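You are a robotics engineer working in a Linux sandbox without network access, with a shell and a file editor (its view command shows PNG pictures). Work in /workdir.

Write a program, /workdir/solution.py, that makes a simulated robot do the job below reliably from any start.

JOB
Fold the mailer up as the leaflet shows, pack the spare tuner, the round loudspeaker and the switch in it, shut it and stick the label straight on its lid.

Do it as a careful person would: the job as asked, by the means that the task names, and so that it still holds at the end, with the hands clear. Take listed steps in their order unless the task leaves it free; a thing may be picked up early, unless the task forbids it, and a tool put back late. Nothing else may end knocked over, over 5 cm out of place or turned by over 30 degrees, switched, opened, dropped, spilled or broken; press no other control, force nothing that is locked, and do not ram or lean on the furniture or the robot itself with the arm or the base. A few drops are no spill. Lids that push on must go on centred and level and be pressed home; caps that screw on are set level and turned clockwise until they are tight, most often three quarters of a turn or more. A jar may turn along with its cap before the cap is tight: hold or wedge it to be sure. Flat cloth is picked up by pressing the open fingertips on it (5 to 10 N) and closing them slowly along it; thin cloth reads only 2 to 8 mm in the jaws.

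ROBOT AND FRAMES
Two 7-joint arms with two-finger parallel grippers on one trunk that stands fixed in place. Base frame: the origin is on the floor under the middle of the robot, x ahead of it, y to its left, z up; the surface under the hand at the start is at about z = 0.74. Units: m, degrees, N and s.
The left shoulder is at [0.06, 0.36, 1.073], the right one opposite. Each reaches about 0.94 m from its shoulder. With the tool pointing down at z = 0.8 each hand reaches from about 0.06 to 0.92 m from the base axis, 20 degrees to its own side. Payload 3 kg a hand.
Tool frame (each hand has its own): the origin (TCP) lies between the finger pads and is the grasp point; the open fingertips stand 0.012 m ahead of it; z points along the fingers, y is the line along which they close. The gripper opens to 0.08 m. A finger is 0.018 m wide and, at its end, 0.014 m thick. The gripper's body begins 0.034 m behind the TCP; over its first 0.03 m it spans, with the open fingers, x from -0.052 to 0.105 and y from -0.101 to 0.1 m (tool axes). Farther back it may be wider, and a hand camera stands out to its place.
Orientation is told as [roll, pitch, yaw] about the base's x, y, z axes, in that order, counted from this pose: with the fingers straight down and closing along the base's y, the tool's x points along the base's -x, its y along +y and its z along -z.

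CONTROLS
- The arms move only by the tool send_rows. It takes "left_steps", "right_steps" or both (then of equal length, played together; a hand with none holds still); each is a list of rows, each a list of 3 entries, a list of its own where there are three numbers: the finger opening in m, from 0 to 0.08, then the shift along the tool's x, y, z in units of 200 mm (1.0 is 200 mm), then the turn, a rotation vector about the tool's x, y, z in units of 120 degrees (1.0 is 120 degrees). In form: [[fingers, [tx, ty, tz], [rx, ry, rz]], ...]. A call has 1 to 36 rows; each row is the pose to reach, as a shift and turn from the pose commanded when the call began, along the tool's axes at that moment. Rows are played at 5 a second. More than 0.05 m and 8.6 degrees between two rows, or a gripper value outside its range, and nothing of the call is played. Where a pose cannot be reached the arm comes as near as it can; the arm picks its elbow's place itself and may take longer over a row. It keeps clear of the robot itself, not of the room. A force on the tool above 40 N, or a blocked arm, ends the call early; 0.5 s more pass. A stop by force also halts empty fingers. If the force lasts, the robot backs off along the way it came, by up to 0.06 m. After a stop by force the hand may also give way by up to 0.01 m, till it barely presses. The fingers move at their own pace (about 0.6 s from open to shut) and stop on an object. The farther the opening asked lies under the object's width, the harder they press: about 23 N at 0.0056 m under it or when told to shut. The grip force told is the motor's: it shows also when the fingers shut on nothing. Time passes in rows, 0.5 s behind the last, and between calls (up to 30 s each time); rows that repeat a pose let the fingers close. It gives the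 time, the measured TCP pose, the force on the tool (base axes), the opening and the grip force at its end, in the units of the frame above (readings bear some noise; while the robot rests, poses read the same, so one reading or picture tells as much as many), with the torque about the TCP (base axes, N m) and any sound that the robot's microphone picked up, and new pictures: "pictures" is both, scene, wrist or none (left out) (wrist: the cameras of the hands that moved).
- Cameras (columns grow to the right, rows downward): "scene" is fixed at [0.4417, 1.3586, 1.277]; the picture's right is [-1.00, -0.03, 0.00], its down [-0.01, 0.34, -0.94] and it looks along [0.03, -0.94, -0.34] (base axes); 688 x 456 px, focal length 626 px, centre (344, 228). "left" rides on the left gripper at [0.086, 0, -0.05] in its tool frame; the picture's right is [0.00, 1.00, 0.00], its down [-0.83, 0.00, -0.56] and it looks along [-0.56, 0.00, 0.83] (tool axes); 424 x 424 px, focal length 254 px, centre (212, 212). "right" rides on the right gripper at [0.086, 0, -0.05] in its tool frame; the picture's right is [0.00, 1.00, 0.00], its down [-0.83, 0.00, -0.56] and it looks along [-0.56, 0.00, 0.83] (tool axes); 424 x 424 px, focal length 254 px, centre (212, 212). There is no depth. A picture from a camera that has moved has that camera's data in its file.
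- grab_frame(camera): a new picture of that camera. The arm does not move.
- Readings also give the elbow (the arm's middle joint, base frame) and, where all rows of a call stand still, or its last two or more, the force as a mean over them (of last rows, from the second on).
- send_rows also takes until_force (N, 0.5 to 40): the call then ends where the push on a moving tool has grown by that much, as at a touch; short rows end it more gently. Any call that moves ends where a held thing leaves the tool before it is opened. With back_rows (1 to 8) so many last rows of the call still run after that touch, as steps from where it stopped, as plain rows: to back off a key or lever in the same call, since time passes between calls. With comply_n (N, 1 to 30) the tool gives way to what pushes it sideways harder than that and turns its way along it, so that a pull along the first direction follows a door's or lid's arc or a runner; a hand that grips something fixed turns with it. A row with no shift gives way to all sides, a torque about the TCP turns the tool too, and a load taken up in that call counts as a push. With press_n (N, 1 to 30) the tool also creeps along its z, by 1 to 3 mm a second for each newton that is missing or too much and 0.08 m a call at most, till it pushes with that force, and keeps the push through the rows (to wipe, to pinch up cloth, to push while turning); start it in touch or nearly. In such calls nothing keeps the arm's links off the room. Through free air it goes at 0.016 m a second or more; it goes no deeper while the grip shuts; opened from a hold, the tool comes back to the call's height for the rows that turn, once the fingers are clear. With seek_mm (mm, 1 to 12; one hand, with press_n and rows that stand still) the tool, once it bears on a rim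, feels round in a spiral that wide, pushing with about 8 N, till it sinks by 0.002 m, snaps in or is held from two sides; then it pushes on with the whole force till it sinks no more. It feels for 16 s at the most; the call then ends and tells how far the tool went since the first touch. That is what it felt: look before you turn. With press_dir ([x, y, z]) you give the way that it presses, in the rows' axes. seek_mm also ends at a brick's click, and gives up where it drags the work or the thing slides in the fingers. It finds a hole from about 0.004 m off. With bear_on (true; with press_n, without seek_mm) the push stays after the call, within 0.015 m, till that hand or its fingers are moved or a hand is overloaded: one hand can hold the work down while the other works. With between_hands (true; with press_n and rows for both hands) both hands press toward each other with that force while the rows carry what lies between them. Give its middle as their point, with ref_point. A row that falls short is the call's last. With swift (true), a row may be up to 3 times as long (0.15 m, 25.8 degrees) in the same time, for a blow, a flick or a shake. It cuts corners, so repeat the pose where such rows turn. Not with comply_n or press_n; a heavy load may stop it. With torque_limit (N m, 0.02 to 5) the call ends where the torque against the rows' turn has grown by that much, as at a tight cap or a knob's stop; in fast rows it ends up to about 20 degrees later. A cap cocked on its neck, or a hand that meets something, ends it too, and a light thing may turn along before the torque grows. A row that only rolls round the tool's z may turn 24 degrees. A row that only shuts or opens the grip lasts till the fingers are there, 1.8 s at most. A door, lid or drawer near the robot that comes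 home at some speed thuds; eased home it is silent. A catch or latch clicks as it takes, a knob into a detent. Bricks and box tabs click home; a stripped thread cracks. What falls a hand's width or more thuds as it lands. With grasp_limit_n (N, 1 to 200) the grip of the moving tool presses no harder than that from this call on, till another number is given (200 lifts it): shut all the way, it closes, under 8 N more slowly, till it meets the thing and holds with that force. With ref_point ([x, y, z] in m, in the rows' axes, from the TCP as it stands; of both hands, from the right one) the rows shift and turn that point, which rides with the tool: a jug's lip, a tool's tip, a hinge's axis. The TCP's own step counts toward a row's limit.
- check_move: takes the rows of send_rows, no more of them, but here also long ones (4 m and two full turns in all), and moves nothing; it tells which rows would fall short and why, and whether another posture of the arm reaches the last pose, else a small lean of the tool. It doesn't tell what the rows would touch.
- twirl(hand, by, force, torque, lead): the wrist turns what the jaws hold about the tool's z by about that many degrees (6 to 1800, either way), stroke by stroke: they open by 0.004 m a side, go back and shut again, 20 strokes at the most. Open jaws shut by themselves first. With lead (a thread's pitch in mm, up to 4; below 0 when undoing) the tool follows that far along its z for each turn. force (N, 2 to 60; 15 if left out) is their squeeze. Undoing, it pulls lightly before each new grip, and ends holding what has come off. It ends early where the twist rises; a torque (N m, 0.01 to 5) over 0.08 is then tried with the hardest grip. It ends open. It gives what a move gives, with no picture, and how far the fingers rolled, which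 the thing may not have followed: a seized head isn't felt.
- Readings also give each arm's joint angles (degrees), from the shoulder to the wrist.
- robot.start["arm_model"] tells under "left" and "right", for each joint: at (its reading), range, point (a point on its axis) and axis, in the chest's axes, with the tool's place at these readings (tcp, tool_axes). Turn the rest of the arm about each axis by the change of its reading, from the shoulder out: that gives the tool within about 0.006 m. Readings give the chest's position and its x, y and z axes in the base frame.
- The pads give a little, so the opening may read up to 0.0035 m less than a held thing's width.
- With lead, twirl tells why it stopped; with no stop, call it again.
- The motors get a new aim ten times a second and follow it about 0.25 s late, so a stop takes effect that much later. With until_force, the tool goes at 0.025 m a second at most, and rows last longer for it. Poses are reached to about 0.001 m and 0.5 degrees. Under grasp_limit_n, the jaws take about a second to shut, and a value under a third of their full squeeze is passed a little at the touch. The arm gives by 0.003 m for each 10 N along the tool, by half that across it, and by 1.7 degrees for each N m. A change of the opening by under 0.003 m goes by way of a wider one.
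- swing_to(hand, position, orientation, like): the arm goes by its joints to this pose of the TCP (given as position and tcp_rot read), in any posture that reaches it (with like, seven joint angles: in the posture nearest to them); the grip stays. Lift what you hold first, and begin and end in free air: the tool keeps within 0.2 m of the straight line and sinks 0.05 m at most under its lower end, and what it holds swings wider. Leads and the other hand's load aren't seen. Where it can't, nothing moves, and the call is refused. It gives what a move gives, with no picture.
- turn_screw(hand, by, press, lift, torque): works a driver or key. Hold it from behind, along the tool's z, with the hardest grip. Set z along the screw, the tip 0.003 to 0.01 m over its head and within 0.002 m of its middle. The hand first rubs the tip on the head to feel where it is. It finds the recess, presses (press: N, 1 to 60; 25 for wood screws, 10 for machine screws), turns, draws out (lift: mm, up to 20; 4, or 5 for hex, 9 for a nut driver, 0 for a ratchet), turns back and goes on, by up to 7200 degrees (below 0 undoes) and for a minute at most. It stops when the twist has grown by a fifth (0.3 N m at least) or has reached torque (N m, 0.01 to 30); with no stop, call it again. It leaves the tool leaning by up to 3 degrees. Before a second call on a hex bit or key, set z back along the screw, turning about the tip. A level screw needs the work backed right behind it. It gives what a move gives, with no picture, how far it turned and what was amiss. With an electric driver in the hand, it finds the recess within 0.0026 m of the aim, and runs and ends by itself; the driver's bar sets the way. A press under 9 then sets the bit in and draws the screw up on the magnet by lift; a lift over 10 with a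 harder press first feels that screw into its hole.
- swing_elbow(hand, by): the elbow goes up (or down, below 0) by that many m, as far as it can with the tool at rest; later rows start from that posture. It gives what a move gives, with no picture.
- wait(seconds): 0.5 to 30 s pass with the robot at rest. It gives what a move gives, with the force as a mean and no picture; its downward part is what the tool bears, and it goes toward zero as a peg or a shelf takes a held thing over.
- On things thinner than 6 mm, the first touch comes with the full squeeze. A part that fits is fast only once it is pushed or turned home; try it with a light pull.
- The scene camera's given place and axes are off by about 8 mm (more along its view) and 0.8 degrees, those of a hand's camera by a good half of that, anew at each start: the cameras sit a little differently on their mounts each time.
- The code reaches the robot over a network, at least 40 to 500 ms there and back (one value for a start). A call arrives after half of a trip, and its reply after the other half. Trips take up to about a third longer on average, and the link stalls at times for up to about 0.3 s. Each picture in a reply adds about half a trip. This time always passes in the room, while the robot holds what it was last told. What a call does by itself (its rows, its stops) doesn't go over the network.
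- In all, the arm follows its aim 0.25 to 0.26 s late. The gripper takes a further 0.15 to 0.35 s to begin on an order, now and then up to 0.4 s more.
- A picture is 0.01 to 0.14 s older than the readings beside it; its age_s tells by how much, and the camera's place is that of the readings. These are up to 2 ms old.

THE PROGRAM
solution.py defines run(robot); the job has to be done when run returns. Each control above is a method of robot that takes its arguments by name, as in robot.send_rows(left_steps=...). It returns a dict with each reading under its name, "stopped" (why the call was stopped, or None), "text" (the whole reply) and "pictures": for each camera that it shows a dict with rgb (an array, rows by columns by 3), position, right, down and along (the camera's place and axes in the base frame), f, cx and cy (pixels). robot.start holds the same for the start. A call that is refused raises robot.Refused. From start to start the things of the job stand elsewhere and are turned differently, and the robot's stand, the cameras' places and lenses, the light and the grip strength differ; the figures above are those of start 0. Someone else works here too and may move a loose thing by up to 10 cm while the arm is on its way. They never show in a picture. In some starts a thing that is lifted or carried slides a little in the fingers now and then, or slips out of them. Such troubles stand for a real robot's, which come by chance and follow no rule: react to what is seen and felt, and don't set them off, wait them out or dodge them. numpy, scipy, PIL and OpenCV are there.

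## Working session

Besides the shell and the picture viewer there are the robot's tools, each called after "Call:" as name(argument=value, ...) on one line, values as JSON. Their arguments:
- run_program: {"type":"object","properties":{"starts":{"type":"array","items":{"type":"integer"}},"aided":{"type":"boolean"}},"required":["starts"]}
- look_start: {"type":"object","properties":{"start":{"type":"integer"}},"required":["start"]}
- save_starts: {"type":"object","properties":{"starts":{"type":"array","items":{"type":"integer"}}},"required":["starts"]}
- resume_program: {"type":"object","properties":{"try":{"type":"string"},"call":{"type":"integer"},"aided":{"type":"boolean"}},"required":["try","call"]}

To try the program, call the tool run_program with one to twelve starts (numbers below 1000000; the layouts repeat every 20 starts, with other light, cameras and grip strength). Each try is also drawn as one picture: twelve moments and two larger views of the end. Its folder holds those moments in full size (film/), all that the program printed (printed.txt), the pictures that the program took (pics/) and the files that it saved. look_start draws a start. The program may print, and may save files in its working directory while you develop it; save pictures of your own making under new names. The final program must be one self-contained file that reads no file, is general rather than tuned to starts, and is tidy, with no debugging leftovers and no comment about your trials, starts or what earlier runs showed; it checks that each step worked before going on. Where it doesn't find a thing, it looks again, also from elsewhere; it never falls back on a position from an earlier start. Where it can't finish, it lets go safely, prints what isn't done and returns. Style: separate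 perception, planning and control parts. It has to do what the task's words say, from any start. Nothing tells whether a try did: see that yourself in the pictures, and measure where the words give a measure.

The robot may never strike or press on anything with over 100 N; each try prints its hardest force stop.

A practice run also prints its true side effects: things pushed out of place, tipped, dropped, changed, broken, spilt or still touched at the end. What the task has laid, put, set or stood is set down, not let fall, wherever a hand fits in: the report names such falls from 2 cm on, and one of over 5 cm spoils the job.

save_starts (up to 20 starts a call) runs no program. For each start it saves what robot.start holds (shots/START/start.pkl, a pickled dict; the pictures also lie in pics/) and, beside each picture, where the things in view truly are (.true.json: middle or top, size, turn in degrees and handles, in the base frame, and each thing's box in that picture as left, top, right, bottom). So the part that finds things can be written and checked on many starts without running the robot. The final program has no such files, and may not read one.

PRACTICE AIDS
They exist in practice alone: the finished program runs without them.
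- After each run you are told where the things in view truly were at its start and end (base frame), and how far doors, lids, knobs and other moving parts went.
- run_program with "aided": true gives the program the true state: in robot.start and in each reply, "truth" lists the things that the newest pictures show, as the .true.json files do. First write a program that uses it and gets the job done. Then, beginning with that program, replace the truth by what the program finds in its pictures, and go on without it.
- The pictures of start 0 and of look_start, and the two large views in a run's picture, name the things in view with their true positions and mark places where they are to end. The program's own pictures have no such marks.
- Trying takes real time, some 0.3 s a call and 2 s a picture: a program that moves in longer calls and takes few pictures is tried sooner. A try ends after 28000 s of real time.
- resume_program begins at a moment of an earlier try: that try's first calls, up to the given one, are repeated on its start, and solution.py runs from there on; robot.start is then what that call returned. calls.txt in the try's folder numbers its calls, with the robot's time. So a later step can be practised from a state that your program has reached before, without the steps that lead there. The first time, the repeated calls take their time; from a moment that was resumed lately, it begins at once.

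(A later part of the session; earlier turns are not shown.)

View /workdir/view/scenes0.png

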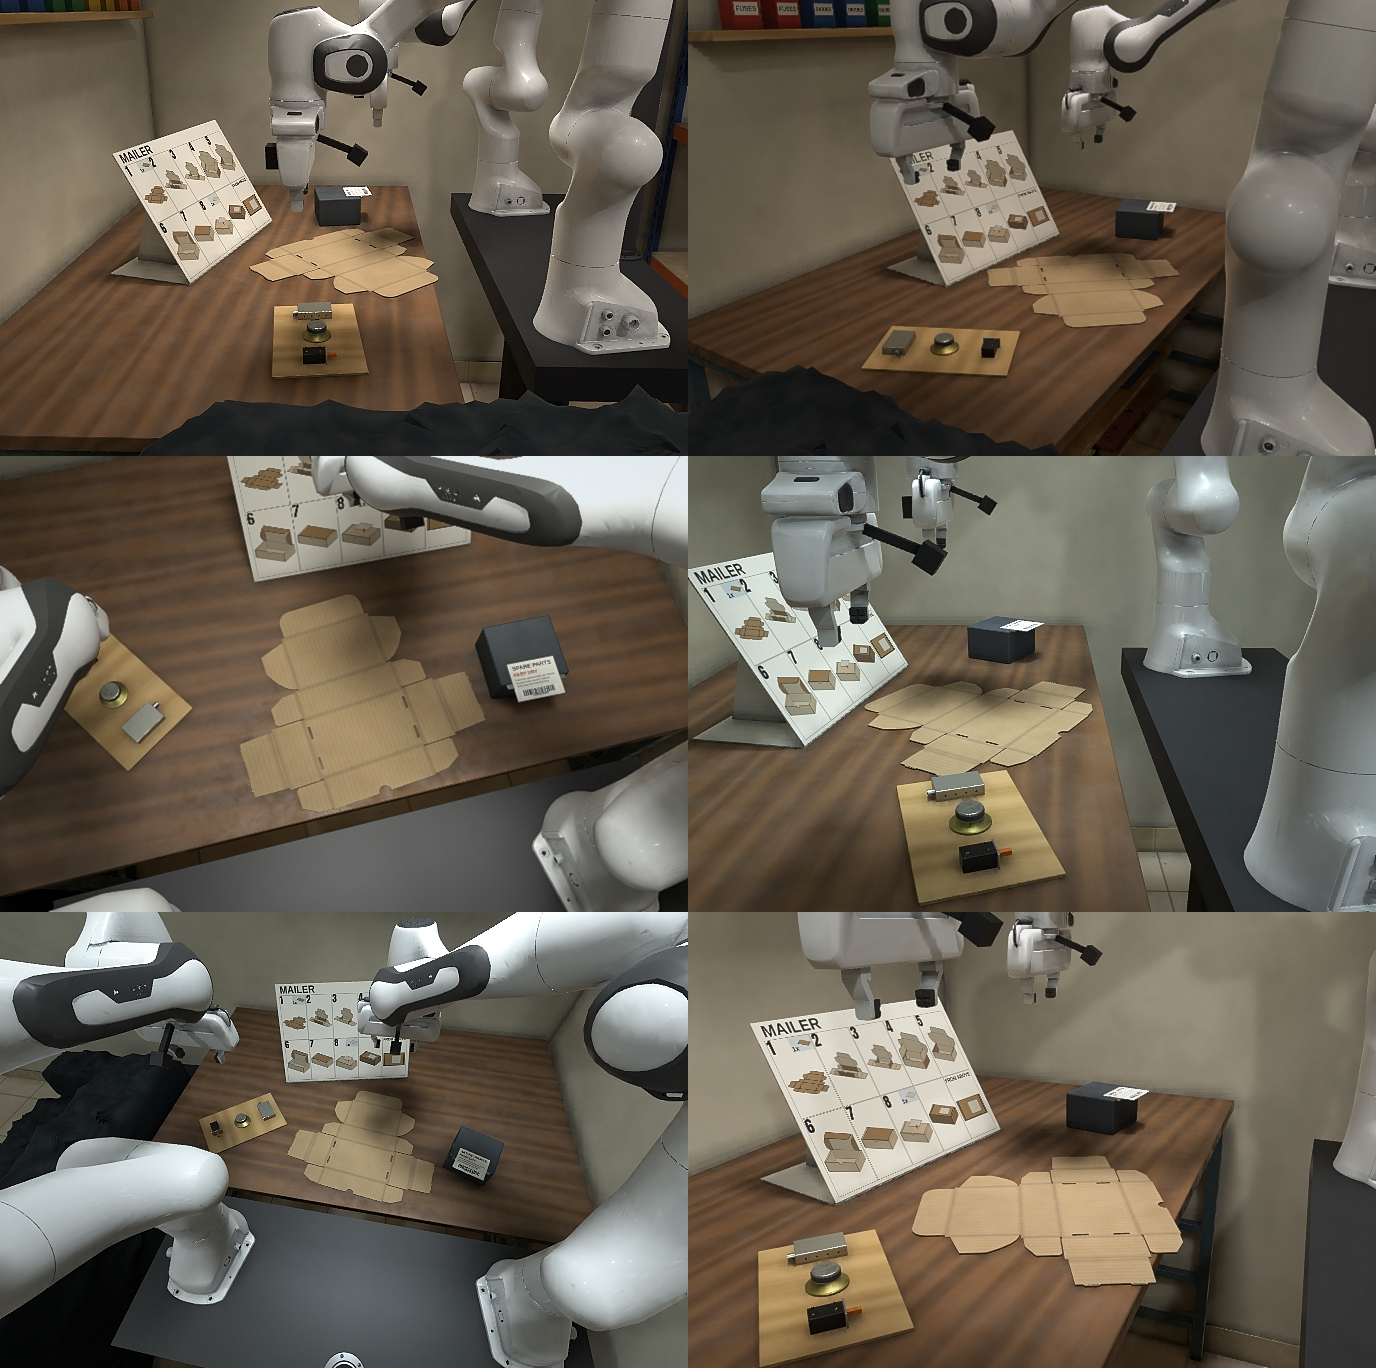

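View /workdir/view/scenes6.png

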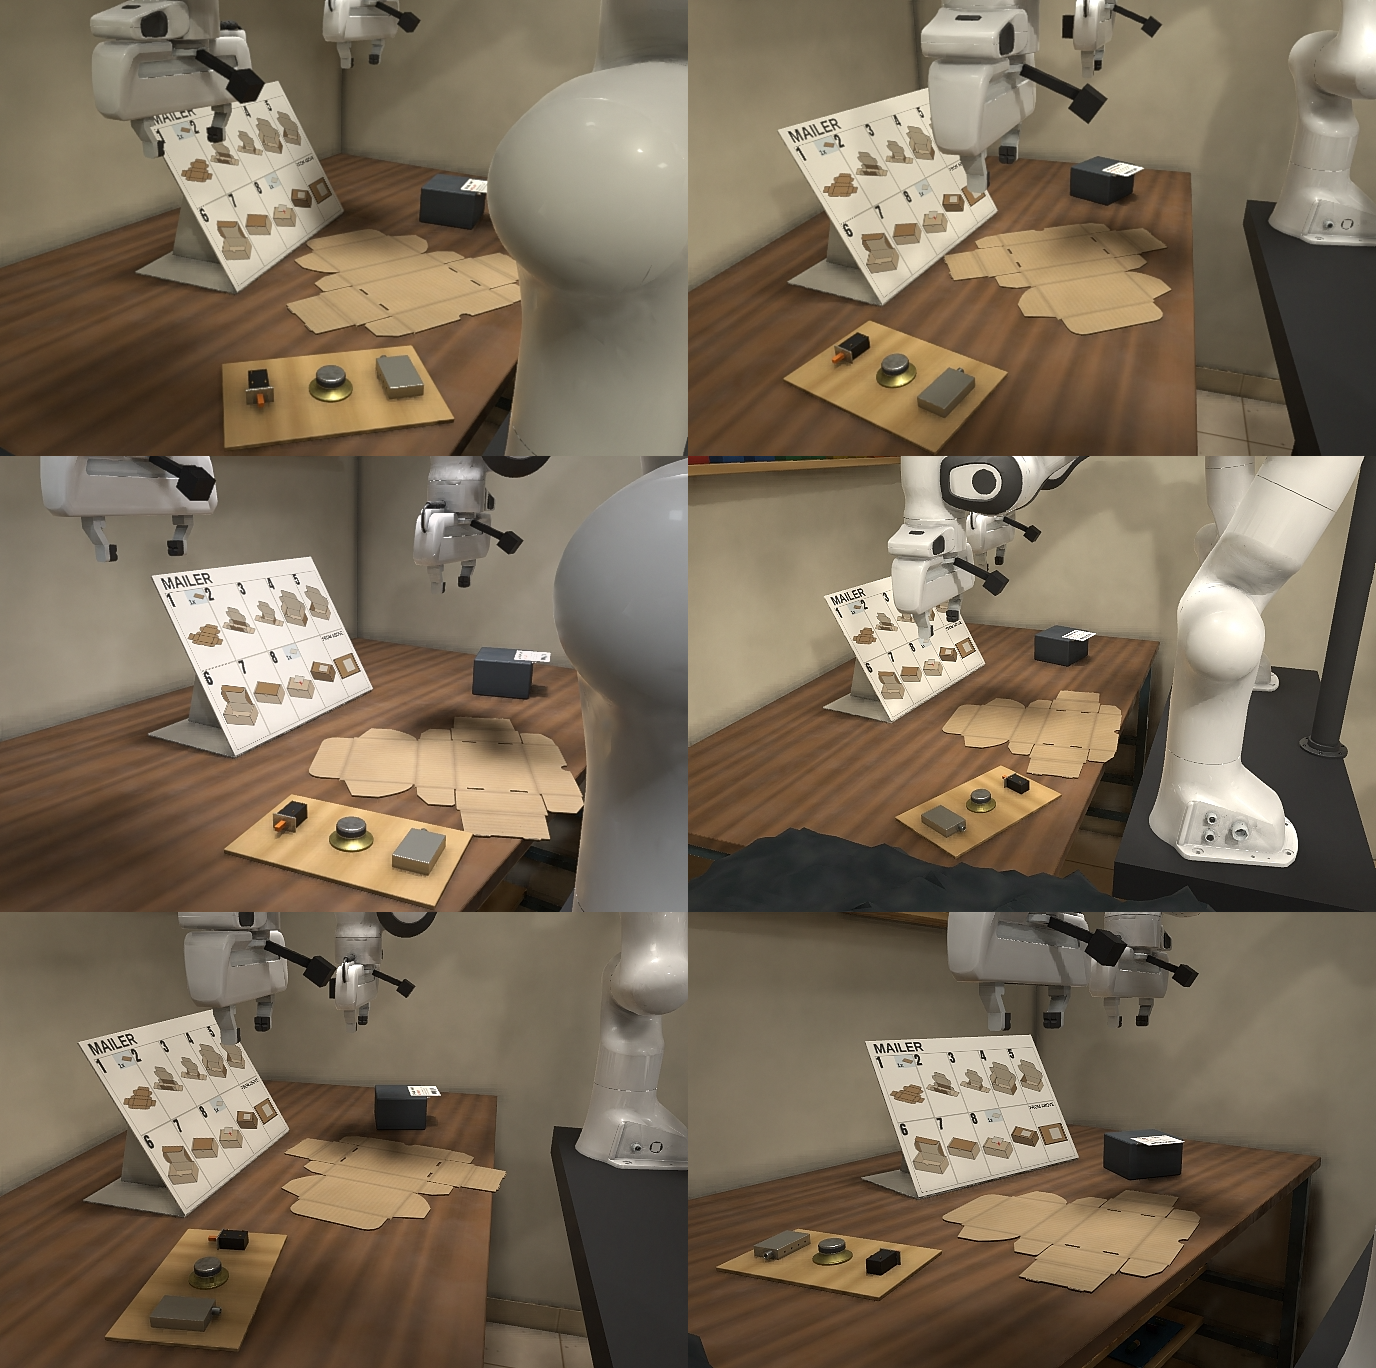

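View /workdir/view/scenes12.png

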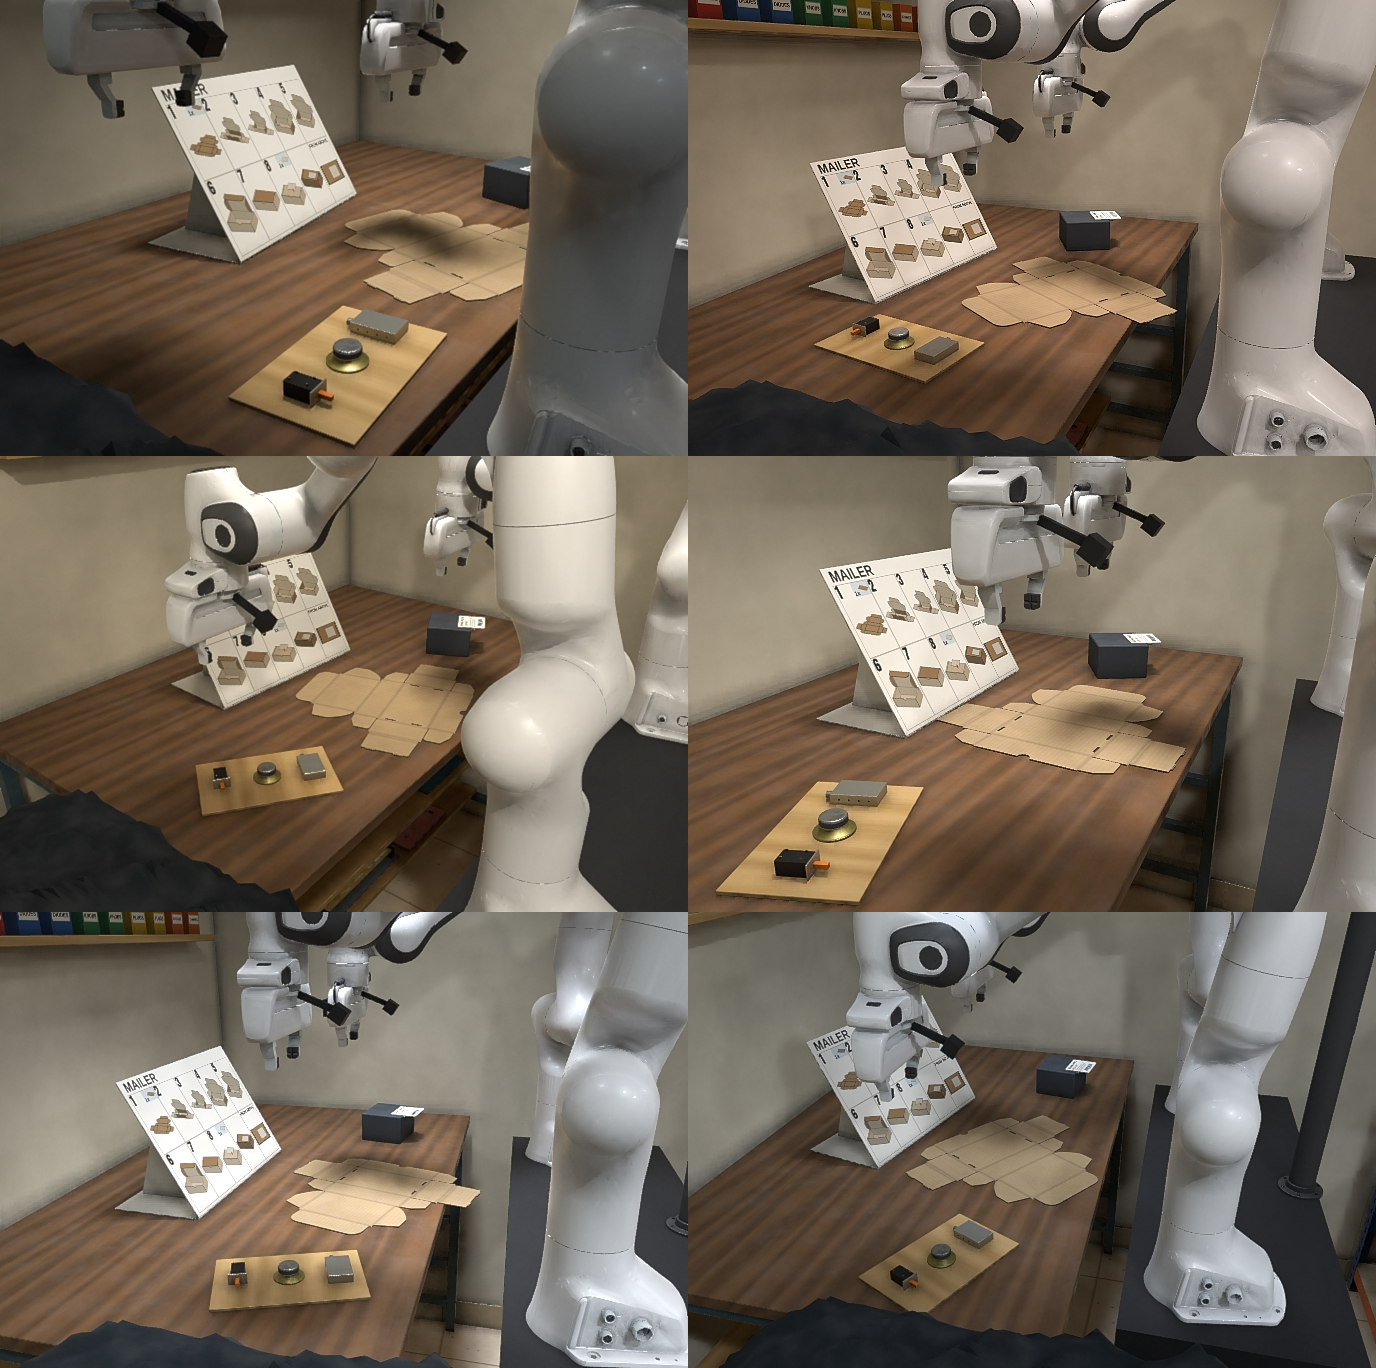

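```bash
cd /workdir; cat > dev/hinges.py <<'E'
import json,numpy as np,collections
D=collections.defaultdict(list)
for s in range(20):
    T={}
    for c in ['scene','left','right']:
        for t in json.load(open(f'shots/{s}/pics/000_{c}.true.json'))['things']:
            T[t['name']]=t
    m=T['mailer']; a=np.radians(m['yaw']); R=np.array([[np.cos(a),-np.sin(a),0],[np.sin(a),np.cos(a),0],[0,0,1]])
    c=np.array(m['centre']); c[2]=0.74
    for n,t in T.items():
        if 'moves' in t:
            D[n].append(np.r_[R.T@(np.array(t['centre'])-c),R.T@(np.array(t['pivot'])-c),R.T@np.array(t['axis']),(R.T@(np.array(t['handles'][0])-c) if 'handles' in t else np.zeros(3)),t['now'],t['shut_open']])
        elif n=='mailer inside': D[n].append(R.T@(np.array(t['top'])-c))
np.set_printoptions(precision=1,suppress=True,linewidth=200)
for n in sorted(D): 
    v=np.mean(D[n],0); 
    if len(v)>3:
        print(f'{n:28s}',len(D[n]),'c',v[:3]*1000,'piv',v[3:6]*1000,'ax',v[6:9],'h',v[9:12]*1000,v[12:])
    else: print(n,v*1000)
E
python3 dev/hinges.py
```

```text
mailer back wall             17 c [-0.  81.3  1.1] piv [-0.  53.3  1.1] ax [1. 0. 0.] h [0. 0. 0.] [ 0. 90.  0.]
mailer front wall            11 c [  0.  -80.8   1.1] piv [ -0.1 -53.7   1.1] ax [-1.  0.  0.] h [0. 0. 0.] [ 0. 90.  0.]
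mailer inside [0.  3.8 3. ]
mailer left back ear         6 c [-112.9   79.9    1.2] piv [-89.9  81.9   1.2] ax [0. 1. 0.] h [-131.1   76.1    1.2] [ 0. 90.  0.]
mailer left front ear        7 c [-113.3  -79.4    1. ] piv [-90.3 -81.6   1. ] ax [0. 1. 0.] h [-131.8  -75.7    1. ] [ 0. 90.  0.]
mailer left inner wall       11 c [-182.2    0.     1.1] piv [-155.     0.     1.1] ax [0. 1. 0.] h [-201.5    0.1    1.1] [ 0. 90.  0.]
mailer left lid wing         8 c [-102.1  160.9    1.3] piv [-82.3 158.4   1.3] ax [-0.  1.  0.] h [-120.2  171.9    1.3] [ 0. 90.  0.]
mailer left outer wall       7 c [-120.8    0.2    1. ] piv [-93.3   0.    1. ] ax [0. 1. 0.] h [0. 0. 0.] [ 0. 90.  0.]
mailer left wall top         9 c [-151.7    0.2    1.1] piv [-148.3   -0.     1.1] ax [0. 1. 0.] h [0. 0. 0.] [ 0. 90.  0.]
mailer lid                   9 c [  0.3 160.2   1.2] piv [  0.2 108.5   1.2] ax [ 1. -0.  0.] h [0. 0. 0.] [ 0. 90.  0.]
mailer right back ear        15 c [113.3  79.7   1.1] piv [89.9 81.7  1.1] ax [ 0. -1.  0.] h [131.4  75.7   1.1] [ 0. 90.  0.]
mailer right front ear       11 c [113.2 -79.7   1. ] piv [ 90.  -81.9   1. ] ax [ 0. -1.  0.] h [131.3 -75.9   1. ] [ 0. 90.  0.]
mailer right inner wall      8 c [182.1   0.2   1. ] piv [155.1   0.    1. ] ax [ 0. -1.  0.] h [201.4   0.1   1. ] [ 0. 90.  0.]
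mailer right lid wing        15 c [101.8 161.3   1.1] piv [ 81.9 158.8   1.1] ax [ 0. -1.  0.] h [119.9 172.3   1.1] [ 0. 90.  0.]
mailer right outer wall      15 c [121.1  -0.    1.1] piv [93.2 -0.2  1.1] ax [-0. -1.  0.] h [0. 0. 0.] [ 0. 90.  0.]
mailer right wall top        11 c [151.9  -0.2   1.1] piv [148.2  -0.2   1.1] ax [-0. -1.  0.] h [0. 0. 0.] [ 0. 90.  0.]
mailer tuck flap             11 c [  0.  236.2   1.2] piv [  0.1 212.    1.2] ax [ 1. -0.  0.] h [  0.2 252.2   1. ] [ 0. 90.  0.]
```

```bash
cd /workdir; cat > dev/x0.py <<'E'
import numpy as np, json, pickle
from scipy.spatial.transform import Rotation as Rot
from PIL import Image
R0=np.diag([-1.,1,-1])
def rpy2R(r): return Rot.from_euler('xyz',r,degrees=True).as_matrix()@R0
def R2rpy(R): return Rot.from_matrix(R@R0.T).as_euler('xyz',degrees=True)
CAMP=np.array([0.086,0,-0.05]); 
CAMR=np.array([[0,1,0],[-0.8264,0,-0.5632],[-0.5632,0,0.8264]]).T
def campose(pos,target,right):
    a=np.array(target)-pos; a/=np.linalg.norm(a); r=np.array(right,float); r-=a*(r@a); r/=np.linalg.norm(r); d=np.cross(a,r)
    R=np.array([r,d,a]).T@CAMR.T
    return np.array(pos)-R@CAMP,R
def run(robot):
    st=robot.start
    print([k for k in dir(robot) if not k.startswith('_')])
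    print(json.dumps(st['truth'])[:3000])
    cur={h:(np.array(st[h+'_position']),rpy2R(st[h+'_tcp_rot'])) for h in ('left','right')}
    def go(h,p,R,g=0.08,pics='wrist'):
        p0,Ra=cur[h]; d=Ra.T@(p-p0); rv=Rot.from_matrix(Ra.T@R).as_rotvec(degrees=True)
        n=int(max(np.linalg.norm(d)/0.04,np.linalg.norm(rv)/8))+1
        rows=[[g,(d*(i+1)/n/0.2).tolist(),(rv*(i+1)/n/120).tolist()] for i in range(n)]
        r=robot.send_rows(**{h+'_steps':rows},pictures=pics)
        cur[h]=(np.array(r[h+'_position']),rpy2R(r[h+'_tcp_rot']))
        print(r['text']); print('want',p,R2rpy(R))
        return r
    lc=np.array([0.733,-0.134,0.873]); 
    n=np.array([-0.8,0.03,0.6])
    for dy,dz,dist in [(0,0,0.32),(0.13,0.05,0.17),(0,0.05,0.17),(-0.13,0.05,0.17),(-0.13,-0.05,0.17),(0,-0.05,0.17),(0.13,-0.05,0.17)]:
        t=lc+np.array([dz*0.6/0.8,dy,dz])
        p,R=campose(t+n*dist,t,[0,1,0])
        go('right',p,R)
    p,R=campose(np.array([0.40,-0.05,1.2]),[0.41,-0.05,0.74],[0,1,0]); go('right',p,R)
    p,R=campose(np.array([0.32,-0.34,0.98]),[0.33,-0.34,0.815],[0,1,0]); go('right',p,R)
E
cp dev/x0.py solution.py
```

```text
(no output)
```

Call:
run_program(starts=[2], aided=true)

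```text
start 2: the program ran to its end; ended at 18 s after 9 calls; force stops 0; side effects: none; picture: runs/002_start2/film.png
truly, at the start (base frame, m): mailer middle [0.314, -0.048, 0.741], turned -85.0 degrees; spare tuner middle [0.418, 0.311, 0.753], turned -145.0 degrees; mailer inside top [0.318, -0.048, 0.743], turned -85.0 degrees; round loudspeaker middle [0.481, 0.36, 0.757], turned 125.0 degrees; switch middle [0.546, 0.406, 0.755], turned 125.0 degrees; label middle [0.317, -0.341, 0.815], turned -92.0 degrees; order board middle [0.481, 0.36, 0.743], turned 125.0 degrees; mailer leaflet middle [0.733, -0.134, 0.873], turned -92.0 degrees; mailer right lid wing middle [0.484, -0.135, 0.741], turned to 0.0 degrees (shut 90.0, open 0.0); mailer tuck flap middle [0.549, -0.027, 0.741], turned to -0.0 degrees (shut 90.0, open 0.0); mailer lid middle [0.473, -0.034, 0.741], turned to -0.0 degrees (shut 90.0, open 0.0); mailer right back ear middle [0.403, -0.154, 0.741], turned to 0.0 degrees (shut 90.0, open 0.0); mailer back wall middle [0.395, -0.041, 0.741], turned to -0.0 degrees (shut 90.0, open 0.0); mailer left inner wall middle [0.297, 0.133, 0.741], turned to 0.0 degrees (shut 90.0, open 0.0); mailer left lid wing middle [0.465, 0.068, 0.741], turned to 0.0 degrees (shut 90.0, open 0.0); mailer right outer wall middle [0.325, -0.169, 0.741], turned to -0.0 degrees (shut 90.0, open 0.0)
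truly, at the end (base frame, m): mailer middle [0.314, -0.048, 0.741], turned -85.0 degrees; spare tuner middle [0.418, 0.311, 0.753], turned -145.0 degrees; mailer inside top [0.318, -0.048, 0.743], turned -85.0 degrees; round loudspeaker middle [0.481, 0.36, 0.757], turned 125.0 degrees; switch middle [0.546, 0.406, 0.755], turned 125.0 degrees; label middle [0.317, -0.341, 0.815], turned -92.0 degrees; label feeder middle [0.367, -0.342, 0.777], turned -92.0 degrees; mailer right inner wall middle [0.33, -0.23, 0.741], turned to 0.0 degrees (shut 90.0, open 0.0); mailer right wall top middle [0.328, -0.199, 0.741], turned to 0.0 degrees (shut 90.0, open 0.0); mailer right outer wall middle [0.325, -0.169, 0.741], turned to -0.0 degrees (shut 90.0, open 0.0); mailer right back ear middle [0.403, -0.154, 0.741], turned to 0.0 degrees (shut 90.0, open 0.0); mailer right front ear middle [0.245, -0.168, 0.741], turned to -0.0 degrees (shut 90.0, open 0.0); mailer right lid wing middle [0.484, -0.135, 0.741], turned to 0.0 degrees (shut 90.0, open 0.0); order board middle [0.481, 0.36, 0.743], turned 125.0 degrees; mailer back wall middle [0.395, -0.041, 0.741], turned to -0.0 degrees (shut 90.0, open 0.0); mailer front wall middle [0.233, -0.055, 0.741], turned to 0.0 degrees (shut 90.0, open 0.0)
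truly, parts that move: mailer right lid wing turns from 90 (shut) to 0 (open) degrees: 0 at the start, 0 to 0 on the way, 0 at the end; mailer tuck flap turns from 90 (shut) to 0 (open) degrees: -0 at the start, -0 to -0 on the way, -0 at the end; mailer lid turns from 90 (shut) to 0 (open) degrees: -0 at the start, -0 to -0 on the way, -0 at the end; mailer right back ear turns from 90 (shut) to 0 (open) degrees: 0 at the start, 0 to 0 on the way, 0 at the end; mailer back wall turns from 90 (shut) to 0 (open) degrees: -0 at the start, -0 to -0 on the way, -0 at the end; mailer left inner wall turns from 90 (shut) to 0 (open) degrees: 0 at the start, 0 to 0 on the way, 0 at the end; mailer left lid wing turns from 90 (shut) to 0 (open) degrees: 0 at the start, 0 to 0 on the way, 0 at the end; mailer right outer wall turns from 90 (shut) to 0 (open) degrees: -0 at the start, -0 to -0 on the way, -0 at the end
.0, 0.0, 0.0]
left_ft_force: [-0.7, -0.8, 0.4]
left_moment: [-0.01, 0.01, 0.02]
left_gripper_width: 0.0801
left_gripper_force: 0.1
left_joint angles: [-4.3, -26.8, 3.8, 152.8, 2.1, 54.0, -2.2]
left_elbow: [-0.0071, 0.3477, 1.3929]
right_position: [0.6566, -0.0007, 0.9037]
right_tcp_rot: [-1.1, -19.0, -1.1]
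right_ft_force: [0.3, 0.3, 0.3]
right_moment: [-0.01, 0.03, 0.01]
right_gripper_width: 0.08
right_gripper_force: 0.1
right_joint angles: [31.6, 31.1, 0.4, 104.7, -22.8, 30.7, 51.6]
right_elbow: [0.2573, -0.2354, 1.299]
right joints allow a turn about the tool's z of: [110.0, -280.0]
chest position: [0.0002, -0.0001, 1.0731]
chest axes: [[1.0, 0.0, -0.0001], [0.0, 1.0, 0.0], [0.0001, 0.0, 1.0]]
want [ 0.65701811 -0.00159145  0.90549942] [ -1.08944056 -18.86447471  -1.02254713]
clock: 15.2
left_position: [0.4386, 0.3631, 1.026]
left_tcp_rot: [0.0, 0.0, 0.0]
left_ft_force: [0.9, -0.1, -0.1]
left_moment: [-0.03, -0.01, 0.03]
left_gripper_width: 0.0801
left_gripper_force: 0.0
left_joint angles: [-4.3, -26.8, 3.8, 152.8, 2.1, 54.0, -2.2]
left_elbow: [-0.0063, 0.3479, 1.3921]
right_position: [0.4447, -0.053, 1.1122]
right_tcp_rot: [0.3, 33.0, 0.3]
right_ft_force: [0.4, 0.1, -0.1]
right_moment: [-0.03, 0.01, 0.0]
right_gripper_width: 0.08
right_gripper_force: 0.0
right_joint angles: [19.1, 6.5, 12.8, 103.2, 15.8, 98.7, 30.4]
right_elbow: [0.1647, -0.3046, 1.3786]
right joints allow a turn about the tool's z of: [90.0, -240.0]
chest position: [0.0003, -0.0, 1.0731]
chest axes: [[1.0, -0.0001, -0.0002], [0.0001, 1.0, 0.0], [0.0002, 0.0, 1.0]]
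want [ 0.444851   -0.05        1.11119862] [ 0.         33.02946349  0.        ]
clock: 18.1
left_position: [0.4384, 0.3634, 1.026]
left_tcp_rot: [0.0, 0.0, 0.0]
left_ft_force: [-0.2, -0.3, 0.8]
left_moment: [0.01, 0.03, -0.03]
left_gripper_width: 0.0801
left_gripper_force: 0.0
left_joint angles: [-4.3, -26.8, 3.8, 152.8, 2.1, 54.0, -2.2]
left_elbow: [-0.0087, 0.3514, 1.3918]
right_position: [0.3674, -0.3417, 0.8933]
right_tcp_rot: [0.1, 31.2, 0.2]
right_ft_force: [-0.1, -0.8, -0.3]
right_moment: [-0.07, -0.03, 0.01]
right_gripper_width: 0.08
right_gripper_force: 0.1
right_joint angles: [4.2, -3.7, -1.6, 150.8, 1.4, 64.1, 1.5]
right_elbow: [0.1207, -0.3585, 1.3956]
right joints allow a turn about the tool's z of: [110.0, -210.0]
chest position: [0.0001, 0.0002, 1.0731]
chest axes: [[1.0, -0.0001, 0.0], [0.0001, 1.0, -0.0002], [0.0, 0.0002, 1.0]]
want [ 0.36826156 -0.34        0.89300505] [ 0.         30.80659849  0.        ]
```

```bash
cd /workdir; ls -R runs/002_start2 | head -60; head -c 3500 runs/002_start2/printed.txt; cat runs/002_start2/calls.txt | cut -c1-200; cat > dev/mont.py <<'E'
import sys
from PIL import Image, ImageDraw
def mont(files,out,cols=3,scale=1.0,crop=None):
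    ims=[Image.open(f).convert('RGB') for f in files]
    if crop: ims=[i.crop(crop) for i in ims]
    ims=[i.resize((int(i.width*scale),int(i.height*scale)),Image.LANCZOS) for i in ims]
    w=max(i.width for i in ims); h=max(i.height for i in ims); rows=(len(ims)+cols-1)//cols
    W=Image.new('RGB',(w*cols,h*rows))
    for k,i in enumerate(ims):
        ImageDraw.Draw(i).text((3,3),files[k].split('/')[-1],fill=(255,255,0))
        W.paste(i,((k%cols)*w,(k//cols)*h))
    W.save(out)
if __name__=='__main__':
    mont(sys.argv[4:],sys.argv[1],int(sys.argv[2]),float(sys.argv[3]))
E
python3 dev/mont.py view/m.png 3 1.2 runs/002_start2/pics/00[1-9]*right.png
```

```text
runs/002_start2:
calls.txt
film
film.png
pics
printed.txt
solution.py

runs/002_start2/film:
00_0s.png
01_0s.png
02_6s.png
03_6s.png
04_6s.png
05_11s.png
06_11s.png
07_18s.png
08_18s.png
09_18s.png
10_18s.png
11_18s.png

runs/002_start2/pics:
000_left.json
000_left.png
000_right.json
000_right.png
000_scene.json
000_scene.png
001_right.json
001_right.png
002_right.json
002_right.png
003_right.json
003_right.png
005_right.json
005_right.png
006_right.json
006_right.png
007_right.json
007_right.png
009_right.json
009_right.png
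010_right.json
010_right.png
011_right.json
011_right.png
['Refused', 'start']
[{"name": "mailer", "centre": [0.314, -0.048, 0.741], "size": [0.186, 0.107, 0.003], "yaw": -85.0, "tilt": 0, "foot_top_z": [0.74, 0.743]}, {"name": "spare tuner", "centre": [0.418, 0.311, 0.753], "size": [0.04, 0.071, 0.015], "yaw": -145.0, "tilt": 0, "foot_top_z": [0.746, 0.761]}, {"name": "mailer inside", "top": [0.318, -0.048, 0.743], "size": [0.142, 0.08], "yaw": -85.0}, {"name": "round loudspeaker", "centre": [0.481, 0.36, 0.757], "size": [0.05, 0.05, 0.022], "yaw": 125.0, "tilt": 0, "foot_top_z": [0.746, 0.768]}, {"name": "switch", "centre": [0.546, 0.406, 0.755], "size": [0.054, 0.03, 0.019], "yaw": 125.0, "tilt": 0, "foot_top_z": [0.746, 0.765]}, {"name": "label", "centre": [0.317, -0.341, 0.815], "size": [0.08, 0.066, 0.0], "yaw": -92.0, "tilt": 0, "foot_top_z": [0.815, 0.816]}, {"name": "order board", "centre": [0.481, 0.36, 0.743], "size": [0.15, 0.24, 0.006], "yaw": 125.0, "tilt": 0, "foot_top_z": [0.74, 0.746]}, {"name": "mailer leaflet", "centre": [0.733, -0.134, 0.873], "size": [0.42, 0.193, 0.265], "yaw": -92.0, "tilt": 0, "foot_top_z": [0.74, 1.005]}, {"name": "mailer right lid wing", "centre": [0.484, -0.135, 0.741], "handles": [[0.496, -0.152, 0.741]], "moves": "turns", "axis": [-1.0, -0.09, 0.0], "pivot": [0.479, -0.115, 0.741], "now": 0.0, "shut_open": [90.0, 0.0]}, {"name": "mailer tuck flap", "centre": [0.549, -0.027, 0.741], "handles": [[0.565, -0.025, 0.741]], "moves": "turns", "axis": [0.09, -1.0, 0.0], "pivot": [0.525, -0.029, 0.741], "now": -0.0, "shut_open": [90.0, 0.0]}, {"name": "mailer lid", "centre": [0.473, -0.034, 0.741], "moves": "turns", "axis": [0.09, -1.0, 0.0], "pivot": [0.422, -0.038, 0.741], "now": -0.0, "shut_open": [90.0, 0.0]}, {"name": "mailer right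 back ear", "centre": [0.403, -0.154, 0.741], "handles": [[0.401, -0.172, 0.741]], "moves": "turns", "axis": [-1.0, -0.09, 0.0], "pivot": [0.403, -0.13, 0.741], "now": 0.0, "shut_open": [90.0, 0.0]}, {"name": "mailer back wall", "centre": [0.395, -0.041, 0.741], "moves": "turns", "axis": [0.09, -1.0, 0.0], "pivot": [0.367, -0.043, 0.741], "now": -0.0, "shut_open": [90.0, 0.0]}, {"name": "mailer left inner wall", "centre": [0.297, 0.133, 0.741], "handles": [[0.295, 0.152, 0.741]], "moves": "turns", "axis": [1.0, 0.09, 0.0], "pivot": [0.3, 0.106, 0.741], "now": 0.0, "shut_open": [90.0, 0.0]}, {"name": "mailer left lid wing", "centre": [0.465, 0.068, 0.741], "handles": [[0.474, 0.087, 0.741]], "moves": "turns", "axis": [1.0, 0.09, 0.0], "pivot": [0.464, 0.048, 0.741], "now": 0.0, "shut_open": [90.0, 0.0]}, {"name": "mailer right outer wall", "centre": [0.325, -0.169, 0.741], "moves": "turns", "axis": [-1.0, -0.09, 0.0], "pivot": [0.322, -0.141, 0.741], "now": -0.0, "shut_open": [90.0, 0.0]}]
clock: 1.5
left_position: [0.4383, 0.3633, 1.0261]
left_tcp_rot: [0.0, 0.0, 0.0]
left_ft_force: [-0.6, -0.4, -0.5]
left_moment: [0.0, -0.04, -0.02]
left_gripper_width: 0.0801
left_gripper_force: 0.0
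left_joint angles: [-4.3, -26.8, 3.8, 152.8, 2.1, 54.0, -2.2]
left_elbow: [-0.0099, 0.3469, 1.3915]
right_position: [0.5752, -0.1267, 1.0466]
right_tcp_rot: [-1.0, -18.8, -1.0]
right_ft_force: [-0.1, -0.3, 0.7]
right_moment: [0.02, 0.0, 0.01]
right_gripper_width: 0.08
right_gripper_force: 0.1
right_joint angles: [19.8, -2.1, 5.9, 130.0, -15.2, 36.7, 38.0]
right_elbow: [0.1236, -0.3247, 1.3899]
right joints allow a turn about the tool's z of: [80.0, -240.0]
chest position: [-0.0, -0.0, 1.0731]
chest axes: [[1.0, 0.0, 0.0001], [0.0, 1.0, 0.0], [-0.1 1.5 s send_rows
2 3.6 s send_rows
3 5.4 s send_rows
4 7.1 s send_rows
5 9.0 s send_rows
6 10.8 s send_rows
7 12.5 s send_rows
8 15.2 s send_rows
9 18.1 s send_rows
```

View /workdir/view/m.png

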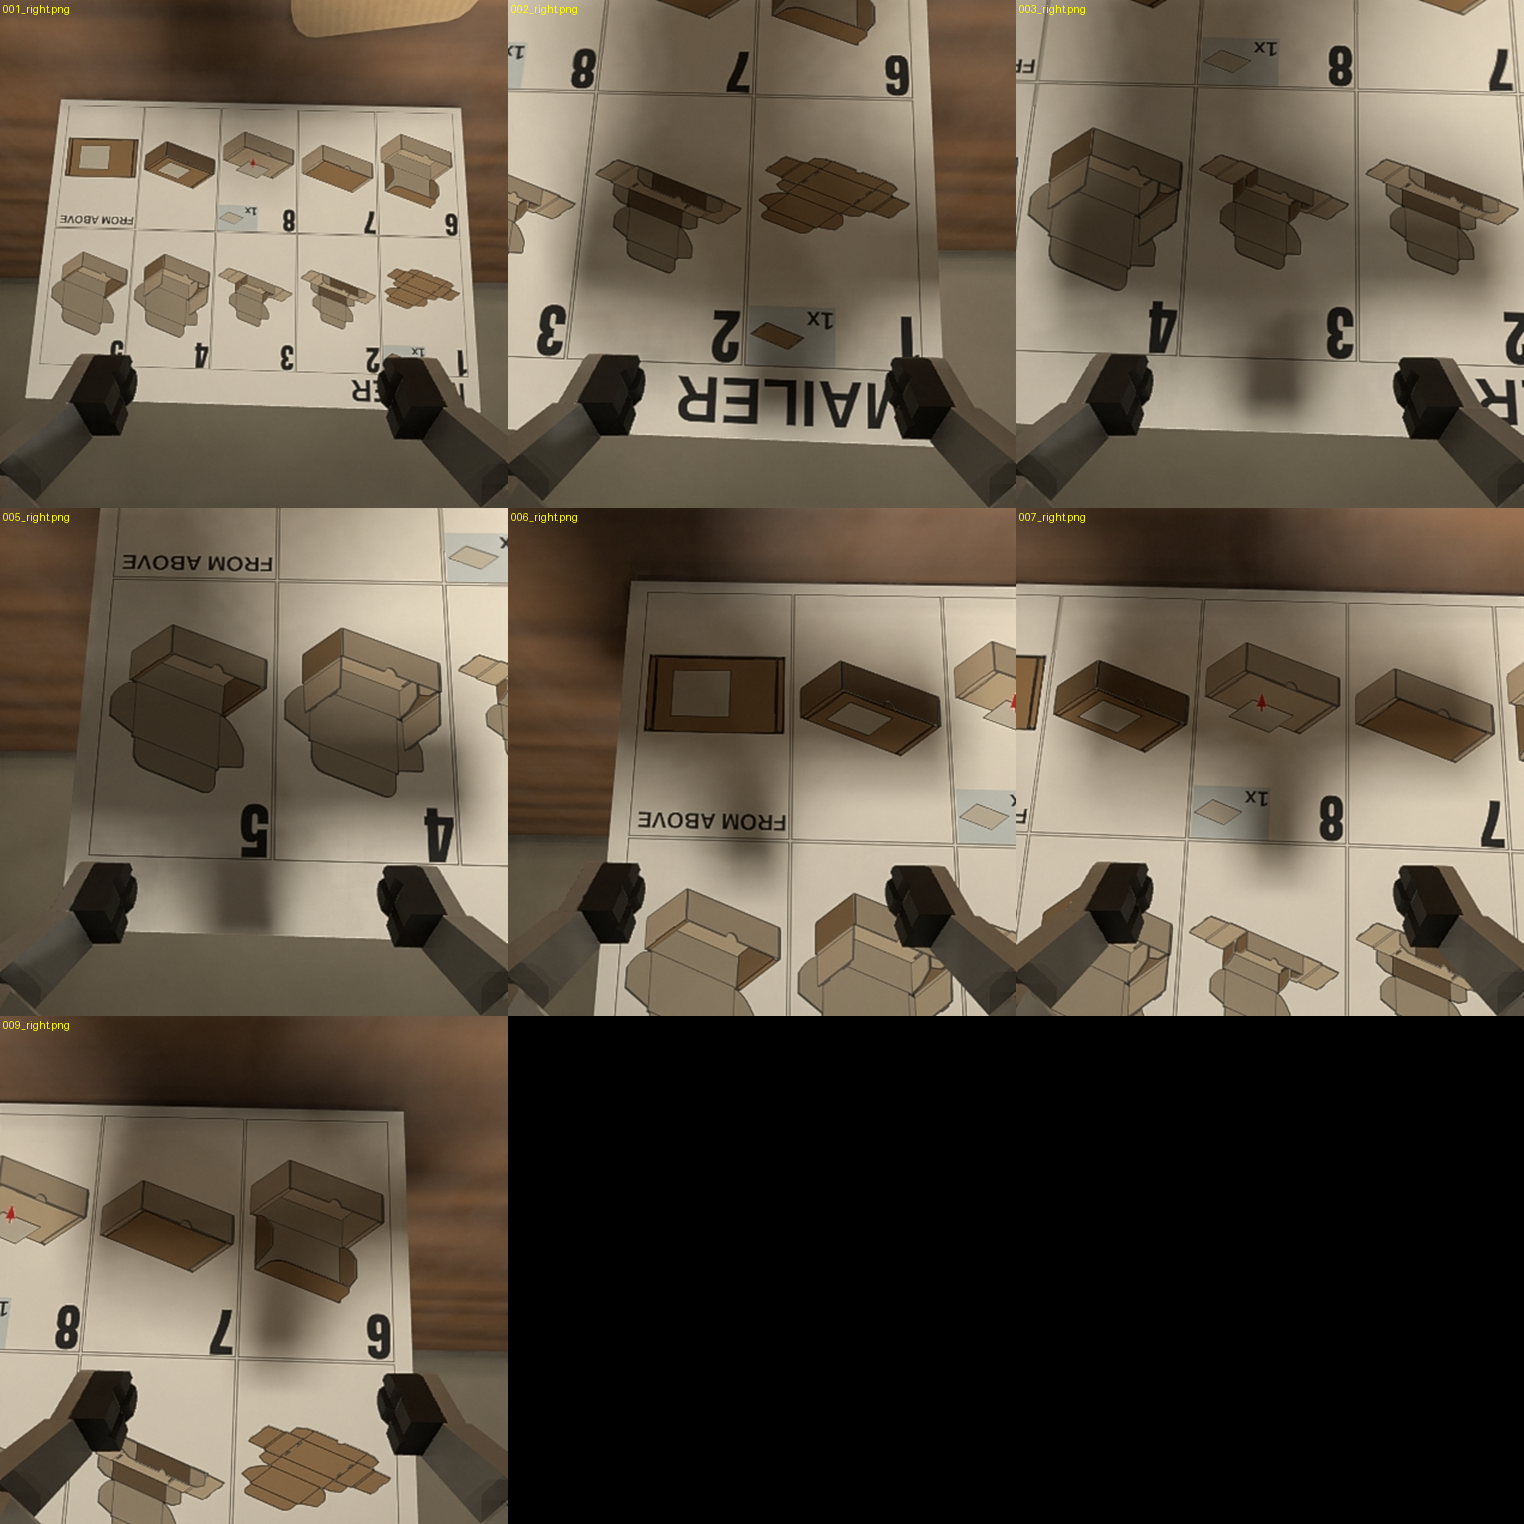

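```bash
cd /workdir; python3 -c "
from PIL import Image
p='runs/002_start2/pics/'
W=Image.new('RGB',(1500,1400))
def put(f,box,xy,s):
    im=Image.open(p+f).crop(box).rotate(180); im=im.resize((int(im.width*s),int(im.height*s)),Image.BICUBIC); W.paste(im,xy)
put('006_right.png',(100,100,380,230),(0,0),4.5)
put('002_right.png',(60,110,350,240),(0,590),2.6)
put('003_right.png',(0,100,290,250),(750,590),2.6)
put('009_right.png',(70,110,330,250),(0,1000),2.8)
put('005_right.png',(80,90,380,250),(750,1000),2.5)
W.save('view/m.png')
"; python3 dev/mont.py view/m2.png 2 1.8 runs/002_start2/pics/01*right.png
```

```text
(no output)
```

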